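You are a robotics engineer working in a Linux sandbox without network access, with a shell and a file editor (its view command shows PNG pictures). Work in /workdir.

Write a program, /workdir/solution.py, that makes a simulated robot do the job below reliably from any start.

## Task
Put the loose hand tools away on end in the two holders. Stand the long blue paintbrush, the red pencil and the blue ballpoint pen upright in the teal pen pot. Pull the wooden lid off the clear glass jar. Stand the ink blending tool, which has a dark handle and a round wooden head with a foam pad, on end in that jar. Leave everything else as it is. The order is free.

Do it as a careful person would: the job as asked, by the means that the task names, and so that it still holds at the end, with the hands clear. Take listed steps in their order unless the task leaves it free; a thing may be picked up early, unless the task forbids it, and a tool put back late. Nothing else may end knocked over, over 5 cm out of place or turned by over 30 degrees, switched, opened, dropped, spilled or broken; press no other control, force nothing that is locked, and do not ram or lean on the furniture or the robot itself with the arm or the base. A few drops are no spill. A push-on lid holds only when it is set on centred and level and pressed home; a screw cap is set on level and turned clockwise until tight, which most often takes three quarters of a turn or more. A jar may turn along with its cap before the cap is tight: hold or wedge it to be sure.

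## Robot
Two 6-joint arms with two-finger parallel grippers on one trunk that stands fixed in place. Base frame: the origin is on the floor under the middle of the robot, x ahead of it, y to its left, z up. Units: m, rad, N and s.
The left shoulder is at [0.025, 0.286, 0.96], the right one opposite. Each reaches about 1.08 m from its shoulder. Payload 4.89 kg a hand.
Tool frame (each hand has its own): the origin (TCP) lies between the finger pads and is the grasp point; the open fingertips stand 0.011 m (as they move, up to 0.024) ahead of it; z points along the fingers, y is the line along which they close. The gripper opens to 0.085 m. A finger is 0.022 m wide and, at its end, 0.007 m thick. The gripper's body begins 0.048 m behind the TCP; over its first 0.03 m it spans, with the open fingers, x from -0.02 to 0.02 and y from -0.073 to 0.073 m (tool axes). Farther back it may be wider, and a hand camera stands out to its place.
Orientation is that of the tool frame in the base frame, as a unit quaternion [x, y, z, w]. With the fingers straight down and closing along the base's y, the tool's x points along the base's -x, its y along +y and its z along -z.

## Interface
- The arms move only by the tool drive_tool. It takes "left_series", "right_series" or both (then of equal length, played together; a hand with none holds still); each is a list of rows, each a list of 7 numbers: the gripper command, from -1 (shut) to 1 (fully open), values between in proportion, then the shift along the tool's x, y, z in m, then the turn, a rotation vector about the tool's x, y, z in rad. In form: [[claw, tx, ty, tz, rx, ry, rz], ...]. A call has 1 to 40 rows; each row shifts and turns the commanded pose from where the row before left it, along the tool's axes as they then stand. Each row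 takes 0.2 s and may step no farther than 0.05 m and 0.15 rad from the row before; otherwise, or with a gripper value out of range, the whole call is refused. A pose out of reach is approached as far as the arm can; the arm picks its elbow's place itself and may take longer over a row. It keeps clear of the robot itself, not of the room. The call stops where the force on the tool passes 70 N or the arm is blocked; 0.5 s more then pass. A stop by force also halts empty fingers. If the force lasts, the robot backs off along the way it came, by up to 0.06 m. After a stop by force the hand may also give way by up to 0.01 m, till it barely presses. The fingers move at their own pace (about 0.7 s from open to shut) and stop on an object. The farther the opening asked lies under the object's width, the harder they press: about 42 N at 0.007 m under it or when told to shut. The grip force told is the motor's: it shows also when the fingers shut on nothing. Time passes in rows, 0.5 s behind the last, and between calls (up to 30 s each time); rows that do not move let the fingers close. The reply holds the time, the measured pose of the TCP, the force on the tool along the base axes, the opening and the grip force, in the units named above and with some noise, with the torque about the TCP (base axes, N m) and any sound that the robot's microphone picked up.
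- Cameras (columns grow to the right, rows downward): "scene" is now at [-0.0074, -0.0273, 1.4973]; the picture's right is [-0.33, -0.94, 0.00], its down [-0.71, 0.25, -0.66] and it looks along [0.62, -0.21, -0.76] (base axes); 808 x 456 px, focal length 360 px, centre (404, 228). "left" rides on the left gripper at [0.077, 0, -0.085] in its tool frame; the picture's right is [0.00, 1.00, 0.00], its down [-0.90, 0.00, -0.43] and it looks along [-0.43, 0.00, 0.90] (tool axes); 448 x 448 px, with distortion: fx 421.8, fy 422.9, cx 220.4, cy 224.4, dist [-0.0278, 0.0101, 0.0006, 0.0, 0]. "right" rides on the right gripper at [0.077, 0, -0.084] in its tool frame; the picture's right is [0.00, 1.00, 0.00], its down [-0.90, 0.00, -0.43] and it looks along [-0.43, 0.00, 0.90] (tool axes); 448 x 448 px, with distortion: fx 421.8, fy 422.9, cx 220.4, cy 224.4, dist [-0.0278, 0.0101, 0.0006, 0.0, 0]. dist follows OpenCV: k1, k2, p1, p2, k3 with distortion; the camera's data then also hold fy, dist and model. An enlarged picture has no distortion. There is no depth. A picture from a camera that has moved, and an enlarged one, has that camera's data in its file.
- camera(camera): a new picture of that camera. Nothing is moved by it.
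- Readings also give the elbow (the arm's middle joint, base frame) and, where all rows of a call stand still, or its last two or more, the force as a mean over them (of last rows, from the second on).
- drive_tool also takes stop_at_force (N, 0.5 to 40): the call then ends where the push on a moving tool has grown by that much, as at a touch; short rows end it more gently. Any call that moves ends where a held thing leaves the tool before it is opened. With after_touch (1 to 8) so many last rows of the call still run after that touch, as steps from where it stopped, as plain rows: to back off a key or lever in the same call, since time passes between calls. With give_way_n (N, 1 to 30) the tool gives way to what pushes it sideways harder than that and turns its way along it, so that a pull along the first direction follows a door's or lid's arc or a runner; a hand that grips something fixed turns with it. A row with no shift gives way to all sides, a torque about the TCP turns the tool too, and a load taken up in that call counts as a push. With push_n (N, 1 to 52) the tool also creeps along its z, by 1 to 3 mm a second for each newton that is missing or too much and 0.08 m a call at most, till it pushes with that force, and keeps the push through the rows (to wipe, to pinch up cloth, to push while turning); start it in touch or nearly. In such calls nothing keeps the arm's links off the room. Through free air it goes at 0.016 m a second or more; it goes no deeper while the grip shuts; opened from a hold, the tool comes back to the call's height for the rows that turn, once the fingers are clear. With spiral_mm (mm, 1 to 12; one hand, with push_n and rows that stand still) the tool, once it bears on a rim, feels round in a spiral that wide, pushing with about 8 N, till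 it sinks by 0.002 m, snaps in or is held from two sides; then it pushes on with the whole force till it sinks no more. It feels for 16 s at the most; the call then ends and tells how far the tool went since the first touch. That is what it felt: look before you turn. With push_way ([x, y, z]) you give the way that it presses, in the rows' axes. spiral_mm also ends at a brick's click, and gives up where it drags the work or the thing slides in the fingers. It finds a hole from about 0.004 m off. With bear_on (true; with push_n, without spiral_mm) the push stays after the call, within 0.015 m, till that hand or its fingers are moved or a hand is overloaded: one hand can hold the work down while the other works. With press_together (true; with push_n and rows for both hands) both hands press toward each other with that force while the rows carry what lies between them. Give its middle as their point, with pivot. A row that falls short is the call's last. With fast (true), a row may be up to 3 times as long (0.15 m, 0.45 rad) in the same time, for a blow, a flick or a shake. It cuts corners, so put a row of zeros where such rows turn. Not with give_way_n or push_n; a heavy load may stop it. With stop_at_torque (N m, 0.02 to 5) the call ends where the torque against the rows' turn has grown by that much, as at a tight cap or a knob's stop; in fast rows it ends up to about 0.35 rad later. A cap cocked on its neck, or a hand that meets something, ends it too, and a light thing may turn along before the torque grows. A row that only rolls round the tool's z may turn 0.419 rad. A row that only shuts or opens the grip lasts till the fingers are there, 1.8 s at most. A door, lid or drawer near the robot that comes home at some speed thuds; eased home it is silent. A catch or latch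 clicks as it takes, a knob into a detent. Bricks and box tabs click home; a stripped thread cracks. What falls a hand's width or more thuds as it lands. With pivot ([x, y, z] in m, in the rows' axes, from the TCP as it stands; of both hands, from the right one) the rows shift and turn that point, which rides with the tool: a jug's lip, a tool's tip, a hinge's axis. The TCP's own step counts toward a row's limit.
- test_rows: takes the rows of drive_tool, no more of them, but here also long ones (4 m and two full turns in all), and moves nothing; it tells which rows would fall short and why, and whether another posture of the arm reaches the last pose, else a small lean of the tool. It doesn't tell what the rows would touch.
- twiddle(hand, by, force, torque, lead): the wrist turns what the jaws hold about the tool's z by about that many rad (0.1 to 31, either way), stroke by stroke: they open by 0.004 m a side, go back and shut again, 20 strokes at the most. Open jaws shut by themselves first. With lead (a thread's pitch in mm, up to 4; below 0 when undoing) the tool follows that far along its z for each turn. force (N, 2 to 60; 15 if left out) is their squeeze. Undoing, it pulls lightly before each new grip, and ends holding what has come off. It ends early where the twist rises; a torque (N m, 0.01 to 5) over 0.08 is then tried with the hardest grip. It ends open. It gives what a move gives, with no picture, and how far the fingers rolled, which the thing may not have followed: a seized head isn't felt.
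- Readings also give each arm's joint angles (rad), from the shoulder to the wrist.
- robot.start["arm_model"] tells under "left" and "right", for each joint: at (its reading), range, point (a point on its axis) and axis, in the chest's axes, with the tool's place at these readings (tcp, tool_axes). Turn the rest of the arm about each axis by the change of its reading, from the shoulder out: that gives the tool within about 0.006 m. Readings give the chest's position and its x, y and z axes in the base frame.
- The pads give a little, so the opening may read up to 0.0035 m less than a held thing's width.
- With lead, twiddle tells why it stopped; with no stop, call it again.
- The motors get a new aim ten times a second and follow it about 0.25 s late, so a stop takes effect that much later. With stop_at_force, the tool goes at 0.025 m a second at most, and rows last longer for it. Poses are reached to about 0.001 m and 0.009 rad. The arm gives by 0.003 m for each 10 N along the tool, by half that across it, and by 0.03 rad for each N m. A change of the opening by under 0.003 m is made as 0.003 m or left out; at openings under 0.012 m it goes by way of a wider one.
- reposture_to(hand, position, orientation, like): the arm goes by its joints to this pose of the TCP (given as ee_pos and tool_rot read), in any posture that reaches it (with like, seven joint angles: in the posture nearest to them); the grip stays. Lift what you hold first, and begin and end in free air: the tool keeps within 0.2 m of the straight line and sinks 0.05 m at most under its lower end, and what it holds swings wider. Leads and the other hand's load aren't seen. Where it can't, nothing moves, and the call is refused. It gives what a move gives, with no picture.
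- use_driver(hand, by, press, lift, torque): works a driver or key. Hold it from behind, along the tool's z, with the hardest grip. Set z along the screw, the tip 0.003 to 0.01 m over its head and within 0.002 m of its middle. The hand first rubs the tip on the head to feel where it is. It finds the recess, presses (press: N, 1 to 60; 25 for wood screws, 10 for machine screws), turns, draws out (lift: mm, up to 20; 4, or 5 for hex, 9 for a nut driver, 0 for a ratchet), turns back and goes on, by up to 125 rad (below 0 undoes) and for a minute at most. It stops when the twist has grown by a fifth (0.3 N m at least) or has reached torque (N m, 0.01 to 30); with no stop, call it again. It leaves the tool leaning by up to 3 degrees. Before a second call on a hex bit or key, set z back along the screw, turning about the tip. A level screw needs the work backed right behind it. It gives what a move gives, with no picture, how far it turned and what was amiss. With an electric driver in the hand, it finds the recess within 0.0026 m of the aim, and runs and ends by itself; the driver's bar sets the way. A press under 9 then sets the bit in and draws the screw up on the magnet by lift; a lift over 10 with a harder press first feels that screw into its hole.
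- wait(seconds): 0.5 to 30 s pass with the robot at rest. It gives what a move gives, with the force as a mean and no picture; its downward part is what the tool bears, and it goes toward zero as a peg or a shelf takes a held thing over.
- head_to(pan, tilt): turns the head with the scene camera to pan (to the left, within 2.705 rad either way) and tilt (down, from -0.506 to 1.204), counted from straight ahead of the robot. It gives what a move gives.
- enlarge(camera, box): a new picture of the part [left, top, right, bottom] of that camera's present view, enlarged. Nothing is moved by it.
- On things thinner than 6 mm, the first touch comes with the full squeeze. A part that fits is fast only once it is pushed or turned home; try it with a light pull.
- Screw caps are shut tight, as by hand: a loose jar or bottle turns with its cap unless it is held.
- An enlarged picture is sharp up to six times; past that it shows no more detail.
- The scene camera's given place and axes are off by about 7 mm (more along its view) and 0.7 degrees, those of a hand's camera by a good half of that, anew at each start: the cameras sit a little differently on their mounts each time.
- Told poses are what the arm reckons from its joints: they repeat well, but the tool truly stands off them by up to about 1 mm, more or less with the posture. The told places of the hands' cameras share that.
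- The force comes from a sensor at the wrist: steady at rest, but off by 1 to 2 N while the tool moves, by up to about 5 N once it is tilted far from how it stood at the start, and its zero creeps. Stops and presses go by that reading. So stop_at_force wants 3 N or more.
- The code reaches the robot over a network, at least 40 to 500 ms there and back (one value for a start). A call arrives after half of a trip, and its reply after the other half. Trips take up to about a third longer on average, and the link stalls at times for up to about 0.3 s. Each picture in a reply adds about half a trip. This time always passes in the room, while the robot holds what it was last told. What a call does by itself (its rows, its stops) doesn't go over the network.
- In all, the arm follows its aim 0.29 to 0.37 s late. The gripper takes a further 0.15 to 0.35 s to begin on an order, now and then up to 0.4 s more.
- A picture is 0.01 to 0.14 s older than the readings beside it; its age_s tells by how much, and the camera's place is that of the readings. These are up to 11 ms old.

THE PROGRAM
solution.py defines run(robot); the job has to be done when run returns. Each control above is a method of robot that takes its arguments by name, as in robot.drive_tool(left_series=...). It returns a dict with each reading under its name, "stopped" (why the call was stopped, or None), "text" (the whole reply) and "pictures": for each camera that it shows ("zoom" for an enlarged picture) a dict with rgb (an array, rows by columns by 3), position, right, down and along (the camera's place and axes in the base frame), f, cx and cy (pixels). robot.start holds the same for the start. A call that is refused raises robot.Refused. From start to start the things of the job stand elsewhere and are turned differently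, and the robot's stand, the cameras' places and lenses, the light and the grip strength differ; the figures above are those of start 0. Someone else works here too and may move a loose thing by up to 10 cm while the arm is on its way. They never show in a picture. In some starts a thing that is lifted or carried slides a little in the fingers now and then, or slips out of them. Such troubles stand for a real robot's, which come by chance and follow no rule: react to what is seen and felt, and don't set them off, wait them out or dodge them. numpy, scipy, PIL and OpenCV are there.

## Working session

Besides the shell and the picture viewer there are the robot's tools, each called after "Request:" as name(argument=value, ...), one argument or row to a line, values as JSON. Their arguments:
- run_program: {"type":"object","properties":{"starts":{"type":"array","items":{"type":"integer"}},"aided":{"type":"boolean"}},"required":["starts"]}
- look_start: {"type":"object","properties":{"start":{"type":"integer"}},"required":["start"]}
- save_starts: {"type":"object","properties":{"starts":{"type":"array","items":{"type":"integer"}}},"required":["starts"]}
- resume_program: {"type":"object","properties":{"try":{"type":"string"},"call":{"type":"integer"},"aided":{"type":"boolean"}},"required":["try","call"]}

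Start 0 reads:
clock: 0.0
left_ee_pos: [0.5382, 0.157, 1.1697]
left_tool_rot: [0.0, 1.0, 0.0, 0.0]
left_wrist_force: [0.0, 0.0, 0.0]
left_ft_torque: [0.0, 0.0, 0.0]
left_grip_width: 0.0852
left_grasp_force: 0.1
left_joint angles: [0.255, 0.089, 0.0, 1.408, 1.499, 1.571, 0.255]
left_elbow: [0.0951, 0.404, 1.3829]
right_ee_pos: [0.5126, -0.3737, 1.08]
right_tool_rot: [0.0, 1.0, 0.0, -0.001]
right_wrist_force: [0.0, 0.0, 0.0]
right_ft_torque: [0.0, 0.0, 0.0]
right_grip_width: 0.0852
right_grasp_force: 0.0
right_joint angles: [-0.197, -0.124, 0.0, 1.847, 1.723, 1.571, -0.197]
right_elbow: [0.0102, -0.4029, 1.3821]
chest position: [-0.0002, -0.0002, 0.9599]
chest axes: [[1.0, 0.0, 0.0], [0.0, 1.0, 0.0], [0.0, 0.0, 1.0]]
head pan, tilt: [-0.333, 0.857]
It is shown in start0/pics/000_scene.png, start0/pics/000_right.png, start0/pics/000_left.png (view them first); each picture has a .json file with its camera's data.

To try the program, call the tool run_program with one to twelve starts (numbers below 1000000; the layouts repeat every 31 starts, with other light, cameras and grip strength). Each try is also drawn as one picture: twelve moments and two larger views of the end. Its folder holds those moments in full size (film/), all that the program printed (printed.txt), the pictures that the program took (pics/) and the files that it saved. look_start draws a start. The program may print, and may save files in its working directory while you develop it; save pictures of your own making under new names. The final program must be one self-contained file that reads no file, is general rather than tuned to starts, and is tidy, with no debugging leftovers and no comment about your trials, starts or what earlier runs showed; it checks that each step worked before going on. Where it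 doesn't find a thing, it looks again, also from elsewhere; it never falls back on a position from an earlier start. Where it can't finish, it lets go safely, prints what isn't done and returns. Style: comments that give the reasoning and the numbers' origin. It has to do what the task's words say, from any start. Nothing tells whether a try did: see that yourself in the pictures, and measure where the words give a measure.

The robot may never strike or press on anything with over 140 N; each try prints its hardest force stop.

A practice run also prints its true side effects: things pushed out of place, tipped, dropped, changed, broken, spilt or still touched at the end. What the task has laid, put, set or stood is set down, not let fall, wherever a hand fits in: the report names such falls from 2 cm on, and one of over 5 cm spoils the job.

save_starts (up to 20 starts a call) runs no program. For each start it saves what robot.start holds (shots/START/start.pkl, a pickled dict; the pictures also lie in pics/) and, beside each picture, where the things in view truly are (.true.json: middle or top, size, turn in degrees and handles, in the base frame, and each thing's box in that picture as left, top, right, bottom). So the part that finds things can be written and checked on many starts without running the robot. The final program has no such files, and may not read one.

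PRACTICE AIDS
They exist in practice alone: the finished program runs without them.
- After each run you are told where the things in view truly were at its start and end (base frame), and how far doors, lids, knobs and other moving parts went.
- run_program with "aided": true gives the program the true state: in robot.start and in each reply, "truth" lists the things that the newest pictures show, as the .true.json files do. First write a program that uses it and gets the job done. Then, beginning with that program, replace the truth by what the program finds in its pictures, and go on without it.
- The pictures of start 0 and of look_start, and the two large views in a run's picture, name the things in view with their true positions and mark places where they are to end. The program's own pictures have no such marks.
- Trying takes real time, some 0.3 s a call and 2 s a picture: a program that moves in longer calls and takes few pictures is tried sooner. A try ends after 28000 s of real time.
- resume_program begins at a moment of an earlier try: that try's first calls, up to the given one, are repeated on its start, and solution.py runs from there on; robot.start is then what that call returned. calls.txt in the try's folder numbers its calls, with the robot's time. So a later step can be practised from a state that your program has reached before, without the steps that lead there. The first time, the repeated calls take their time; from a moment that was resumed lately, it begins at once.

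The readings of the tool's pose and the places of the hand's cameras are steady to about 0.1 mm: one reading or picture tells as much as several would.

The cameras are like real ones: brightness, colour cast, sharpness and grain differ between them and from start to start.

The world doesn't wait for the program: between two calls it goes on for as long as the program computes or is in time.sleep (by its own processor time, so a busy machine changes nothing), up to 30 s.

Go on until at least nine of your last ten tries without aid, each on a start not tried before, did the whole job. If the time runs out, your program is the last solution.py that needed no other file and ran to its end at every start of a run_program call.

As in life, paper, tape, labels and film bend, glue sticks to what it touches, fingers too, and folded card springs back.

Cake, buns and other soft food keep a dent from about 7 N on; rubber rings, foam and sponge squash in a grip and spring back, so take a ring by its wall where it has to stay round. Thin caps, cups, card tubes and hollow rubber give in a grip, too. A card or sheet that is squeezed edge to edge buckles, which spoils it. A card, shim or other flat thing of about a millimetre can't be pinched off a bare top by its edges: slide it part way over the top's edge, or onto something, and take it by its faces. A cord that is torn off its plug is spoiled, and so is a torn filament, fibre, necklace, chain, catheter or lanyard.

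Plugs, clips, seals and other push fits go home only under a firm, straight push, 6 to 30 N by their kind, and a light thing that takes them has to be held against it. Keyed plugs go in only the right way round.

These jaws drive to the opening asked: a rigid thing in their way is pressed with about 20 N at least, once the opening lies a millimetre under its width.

```bash
cd /workdir; ls -laR . | head -50; cat start0/pics/*.json; nproc; free -g; python3 -c "import cv2, scipy, numpy; print(cv2.__version__, scipy.__version__, numpy.__version__)"; python3 --version; pip list 2>/dev/null
```

```text
.:
total 16
drwxr-xr-x  4 agent agent 4096 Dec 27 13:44 .
drwxr-xr-x 22 root  root  4096 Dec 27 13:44 ..
drwxr-xr-x  2 agent agent 4096 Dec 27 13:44 pics
drwxr-xr-x  3 agent agent 4096 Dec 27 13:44 start0

./pics:
total 8
drwxr-xr-x 2 agent agent 4096 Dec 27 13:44 .
drwxr-xr-x 4 agent agent 4096 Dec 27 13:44 ..

./start0:
total 12
drwxr-xr-x 3 agent agent 4096 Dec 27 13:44 .
drwxr-xr-x 4 agent agent 4096 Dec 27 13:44 ..
drwxr-xr-x 2 agent agent 4096 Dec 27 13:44 pics

./start0/pics:
total 1084
drwxr-xr-x 2 agent agent   4096 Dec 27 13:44 .
drwxr-xr-x 3 agent agent   4096 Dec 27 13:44 ..
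-rw-r--r-- 1 agent agent    272 Jan  1  1970 000_left.json
-rw-r--r-- 1 agent agent 264107 Jan  1  1970 000_left.png
-rw-r--r-- 1 agent agent    266 Jan  1  1970 000_right.json
-rw-r--r-- 1 agent agent 258679 Jan  1  1970 000_right.png
-rw-r--r-- 1 agent agent    200 Jan  1  1970 000_scene.json
-rw-r--r-- 1 agent agent 558576 Jan  1  1970 000_scene.png
{"position": [0.4608, 0.1574, 1.2541], "right": [-0.0005, 1.0, -0.0021], "down": [0.9024, 0.0013, 0.4309], "along": [0.4309, -0.0016, -0.9024], "f": 421.8, "cx": 220.4, "cy": 224.4, "fy": 422.9, "dist": [-0.0278, 0.0101, 0.0006, 0.0, 0], "model": "radial", "age_s": 0.024}{"position": [0.437, -0.3729, 1.165], "right": [-0.0003, 1.0, -0.0021], "down": [0.9029, 0.0011, 0.43], "along": [0.43, -0.0018, -0.9029], "f": 421.8, "cx": 220.4, "cy": 224.4, "fy": 422.9, "dist": [-0.0278, 0.0101, 0.0006, 0.0, 0], "model": "radial", "age_s": 0.02}{"position": [-0.0074, -0.0273, 1.4973], "right": [-0.328, -0.9447, 0.0], "down": [-0.7136, 0.2477, -0.6553], "along": [0.6191, -0.2149, -0.7553], "f": 359.6, "cx": 404.0, "cy": 228.0, "age_s": 0.037}2
               total        used        free      shared  buff/cache   available
Mem:               3           0           3           0           0           3
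Swap:              0           0           0
4.12.0 1.16.1 2.3.5
Python 3.13.15
```

View /workdir/start0/pics/000_scene.png

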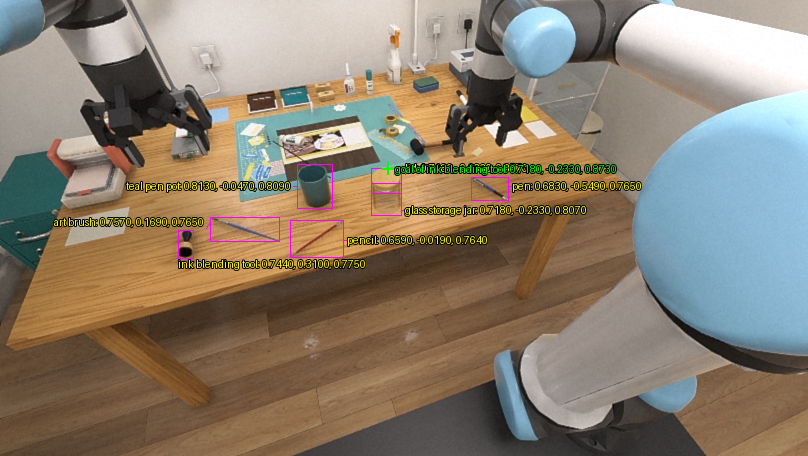

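View /workdir/start0/pics/000_right.png

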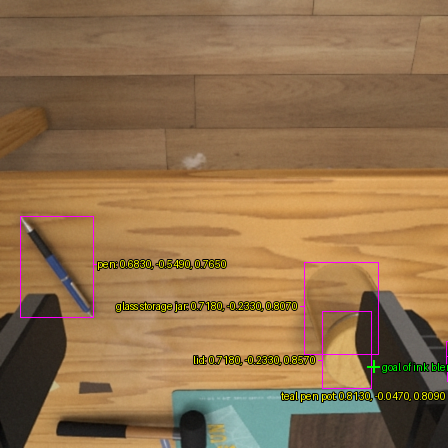

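View /workdir/start0/pics/000_left.png

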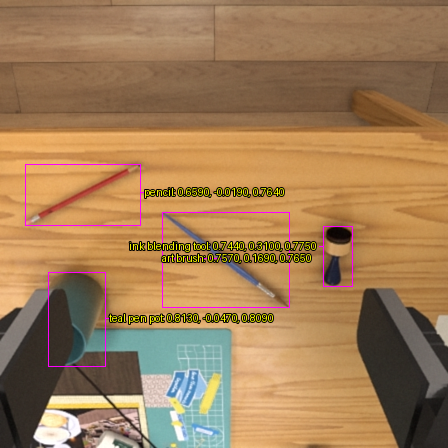

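Request:
save_starts(
  starts=[0,1,2,3,4,5,6,7,8,9,10,11,12,13,14,15,16,17,18,19],
)

```text
shots/0: start.pkl, pics/000_scene.true.json, pics/000_right.true.json, pics/000_left.true.json
shots/1: start.pkl, pics/000_scene.true.json, pics/000_right.true.json, pics/000_left.true.json
shots/2: start.pkl, pics/000_scene.true.json, pics/000_right.true.json, pics/000_left.true.json
shots/3: start.pkl, pics/000_scene.true.json, pics/000_right.true.json, pics/000_left.true.json
shots/4: start.pkl, pics/000_scene.true.json, pics/000_right.true.json, pics/000_left.true.json
shots/5: start.pkl, pics/000_scene.true.json, pics/000_right.true.json, pics/000_left.true.json
shots/6: start.pkl, pics/000_scene.true.json, pics/000_right.true.json, pics/000_left.true.json
shots/7: start.pkl, pics/000_scene.true.json, pics/000_right.true.json, pics/000_left.true.json
shots/8: start.pkl, pics/000_scene.true.json, pics/000_right.true.json, pics/000_left.true.json
shots/9: start.pkl, pics/000_scene.true.json, pics/000_right.true.json, pics/000_left.true.json
shots/10: start.pkl, pics/000_scene.true.json, pics/000_right.true.json, pics/000_left.true.json
shots/11: start.pkl, pics/000_scene.true.json, pics/000_right.true.json, pics/000_left.true.json
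shots/12: start.pkl, pics/000_scene.true.json, pics/000_right.true.json, pics/000_left.true.json
shots/13: start.pkl, pics/000_scene.true.json, pics/000_right.true.json, pics/000_left.true.json
shots/14: start.pkl, pics/000_scene.true.json, pics/000_right.true.json, pics/000_left.true.json
shots/15: start.pkl, pics/000_scene.true.json, pics/000_right.true.json, pics/000_left.true.json
shots/16: start.pkl, pics/000_scene.true.json, pics/000_right.true.json, pics/000_left.true.json
shots/17: start.pkl, pics/000_scene.true.json, pics/000_right.true.json, pics/000_left.true.json
shots/18: start.pkl, pics/000_scene.true.json, pics/000_right.true.json, pics/000_left.true.json
shots/19: start.pkl, pics/000_scene.true.json, pics/000_right.true.json, pics/000_left.true.json
```

Request:
save_starts(
  starts=[20,21,22,23,24,25,26,27,28,29,30],
)

```text
shots/20: start.pkl, pics/000_scene.true.json, pics/000_right.true.json, pics/000_left.true.json
shots/21: start.pkl, pics/000_scene.true.json, pics/000_right.true.json, pics/000_left.true.json
shots/22: start.pkl, pics/000_scene.true.json, pics/000_right.true.json, pics/000_left.true.json
shots/23: start.pkl, pics/000_scene.true.json, pics/000_right.true.json, pics/000_left.true.json
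shots/24: start.pkl, pics/000_scene.true.json, pics/000_right.true.json, pics/000_left.true.json
shots/25: start.pkl, pics/000_scene.true.json, pics/000_right.true.json, pics/000_left.true.json
shots/26: start.pkl, pics/000_scene.true.json, pics/000_right.true.json, pics/000_left.true.json
shots/27: start.pkl, pics/000_scene.true.json, pics/000_right.true.json, pics/000_left.true.json
shots/28: start.pkl, pics/000_scene.true.json, pics/000_right.true.json, pics/000_left.true.json
shots/29: start.pkl, pics/000_scene.true.json, pics/000_right.true.json, pics/000_left.true.json
shots/30: start.pkl, pics/000_scene.true.json, pics/000_right.true.json, pics/000_left.true.json
```

```bash
cd /workdir; ls shots/0 shots/0/pics; cat shots/0/pics/000_scene.true.json; echo; python3 -c "
import pickle
d=pickle.load(open('shots/0/start.pkl','rb'))
for k,v in d.items():
    if k=='pictures':
        for c,p in v.items(): print(c,{a:(b if a!='rgb' else b.shape) for a,b in p.items()})
    else: print(k,repr(v))
"
```

```text
shots/0:
pics
start.pkl

shots/0/pics:
000_left.json
000_left.png
000_left.true.json
000_right.json
000_right.png
000_right.true.json
000_scene.json
000_scene.png
000_scene.true.json
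{"time_s": 0.0, "things": [{"name": "art brush", "centre": [0.757, 0.169, 0.765], "size": [0.225, 0.009, 0.01], "yaw": 50.0, "tilt": 0, "foot_top_z": [0.76, 0.77], "box": [210, 217, 279, 241]}, {"name": "teal pen pot", "centre": [0.813, -0.047, 0.809], "size": [0.08, 0.08, 0.098], "yaw": 179.0, "tilt": 0, "foot_top_z": [0.76, 0.858], "box": [297, 164, 332, 208]}, {"name": "pencil", "centre": [0.659, -0.019, 0.764], "size": [0.172, 0.008, 0.008], "yaw": 116.0, "tilt": 0, "foot_top_z": [0.76, 0.768], "box": [290, 220, 343, 257]}, {"name": "pen", "centre": [0.683, -0.549, 0.765], "size": [0.142, 0.012, 0.01], "yaw": -156.0, "tilt": 0, "foot_top_z": [0.76, 0.77], "box": [471, 177, 508, 200]}, {"name": "glass storage jar", "centre": [0.718, -0.233, 0.807], "size": [0.08, 0.08, 0.094], "yaw": -22.0, "tilt": 0, "foot_top_z": [0.76, 0.854], "box": [371, 183, 401, 215]}, {"name": "ink blending tool", "centre": [0.744, 0.31, 0.775], "size": [0.032, 0.032, 0.079], "yaw": -90.0, "tilt": 95, "foot_top_z": [0.753, 0.796], "box": [178, 230, 193, 258]}, {"name": "lid", "centre": [0.718, -0.233, 0.857], "size": [0.08, 0.08, 0.025], "yaw": -22.0, "tilt": 0, "foot_top_z": [0.844, 0.87], "box": [371, 168, 401, 193]}]}
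stopped None
text 'clock: 0.0\nleft_ee_pos: [0.5382, 0.157, 1.1697]\nleft_tool_rot: [0.0, 1.0, 0.0, 0.0]\nleft_wrist_force: [0.0, 0.0, 0.0]\nleft_ft_torque: [0.0, 0.0, 0.0]\nleft_grip_width: 0.0852\nleft_grasp_force: 0.1\nleft_joint angles: [0.255, 0.089, 0.0, 1.408, 1.499, 1.571, 0.255]\nleft_elbow: [0.0951, 0.404, 1.3829]\nright_ee_pos: [0.5126, -0.3737, 1.08]\nright_tool_rot: [0.0, 1.0, 0.0, -0.001]\nright_wrist_force: [0.0, 0.0, 0.0]\nright_ft_torque: [0.0, 0.0, 0.0]\nright_grip_width: 0.0852\nright_grasp_force: 0.0\nright_joint angles: [-0.197, -0.124, 0.0, 1.847, 1.723, 1.571, -0.197]\nright_elbow: [0.0102, -0.4029, 1.3821]\nchest position: [-0.0002, -0.0002, 0.9599]\nchest axes: [[1.0, 0.0, 0.0], [0.0, 1.0, 0.0], [0.0, 0.0, 1.0]]\nhead pan, tilt: [-0.333, 0.857]'
clock 0.0
left_ee_pos [0.5382, 0.157, 1.1697]
left_tool_rot [0.0, 1.0, 0.0, 0.0]
left_wrist_force [0.0, 0.0, 0.0]
left_ft_torque [0.0, 0.0, 0.0]
left_grip_width 0.0852
left_grasp_force 0.1
left_joint angles [0.255, 0.089, 0.0, 1.408, 1.499, 1.571, 0.255]
left_elbow [0.0951, 0.404, 1.3829]
right_ee_pos [0.5126, -0.3737, 1.08]
right_tool_rot [0.0, 1.0, 0.0, -0.001]
right_wrist_force [0.0, 0.0, 0.0]
right_ft_torque [0.0, 0.0, 0.0]
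right_grip_width 0.0852
right_grasp_force 0.0
right_joint angles [-0.197, -0.124, 0.0, 1.847, 1.723, 1.571, -0.197]
right_elbow [0.0102, -0.4029, 1.3821]
chest position [-0.0002, -0.0002, 0.9599]
chest axes [[1.0, 0.0, 0.0], [0.0, 1.0, 0.0], [0.0, 0.0, 1.0]]
head pan, tilt [-0.333, 0.857]
scene {'position': array([-0.0074, -0.0273,  1.4973]), 'right': array([-0.328 , -0.9447,  0.    ]), 'down': array([-0.7136,  0.2477, -0.6553]), 'along': array([ 0.6191, -0.2149, -0.7553]), 'f': 359.6, 'cx': 404.0, 'cy': 228.0, 'age_s': 0.037, 'rgb': (456, 808, 3)}
right {'position': array([ 0.437 , -0.3729,  1.165 ]), 'right': array([-3.0e-04,  1.0e+00, -2.1e-03]), 'down': array([0.9029, 0.0011, 0.43  ]), 'along': array([ 0.43  , -0.0018, -0.9029]), 'f': 421.8, 'cx': 220.4, 'cy': 224.4, 'fy': 422.9, 'dist': array([-0.0278,  0.0101,  0.0006,  0.    ,  0.    ]), 'model': 'radial', 'age_s': 0.02, 'rgb': (448, 448, 3)}
left {'position': array([0.4608, 0.1574, 1.2541]), 'right': array([-5.0e-04,  1.0e+00, -2.1e-03]), 'down': array([0.9024, 0.0013, 0.4309]), 'along': array([ 0.4309, -0.0016, -0.9024]), 'f': 421.8, 'cx': 220.4, 'cy': 224.4, 'fy': 422.9, 'dist': array([-0.0278,  0.0101,  0.0006,  0.    ,  0.    ]), 'model': 'radial', 'age_s': 0.024, 'rgb': (448, 448, 3)}
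arm_model {'left': {'at': [0.25429, 0.08936, 0.0, 1.409, 1.49906, 1.57027, 0.25482], 'range': [[-2.96706, 2.96706], [-1.65806, 1.95477], [0.0, 0.0], [0.03491, 2.86234], [-1.15192, 4.76475], [-2.96706, 2.96706], [-3.05433, 3.05433]], 'point': [[0.06, 0.42, 0.0], [0.0253, 0.2864, 0.0], [0.0253, 0.2864, 0.0], [0.095, 0.4037, 0.4233], [0.4734, 0.3053, 0.4516], [0.4414, 0.1824, 0.4516], [0.5383, 0.1572, 0.3517]], 'axis': [[0.0, 0.0, -1.0], [0.2515, 0.9679, 0.0], [0.0, 0.0, 0.0], [0.2515, 0.9679, 0.0], [-0.2515, -0.9679, 0.0], [0.9679, -0.2515, 0.0005], [-0.0003, 0.0006, 1.0]], 'slides': [False, False, False, False, False, False, False], 'tcp': [0.5383, 0.1571, 0.2096], 'tool_axes': [[-1.0, -0.0006, -0.0003], [-0.0006, 1.0, -0.0006], [0.0003, -0.0006, -1.0]]}, 'right': {'at': [-0.19652, -0.12339, 0.0, 1.84726, 1.72281, 1.57149, -0.1967], 'range': [[-2.96706, 2.96706], [-1.65806, 1.95477], [0.0, 0.0], [0.03491, 2.86234], [-1.15192, 4.76475], [-2.96706, 2.96706], [-3.05433, 3.05433]], 'point': [[0.06, -0.42, 0.0], [0.087, -0.2847, 0.0], [0.087, -0.2847, 0.0], [0.0101, -0.4029, 0.4218], [0.39, -0.4786, 0.362], [0.4148, -0.354, 0.362], [0.5128, -0.3736, 0.2619]], 'axis': [[0.0, 0.0, 1.0], [0.1953, 0.9807, 0.0], [0.0, 0.0, 0.0], [0.1953, 0.9807, 0.0], [-0.1953, -0.9807, 0.0], [-0.9807, 0.1953, 0.001], [-0.0011, -0.0005, -1.0]], 'slides': [False, False, False, False, False, False, False], 'tcp': [0.5126, -0.3737, 0.1198], 'tool_axes': [[-1.0, -0.0002, 0.0011], [-0.0002, 1.0, -0.0005], [-0.0011, -0.0005, -1.0]]}}
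```

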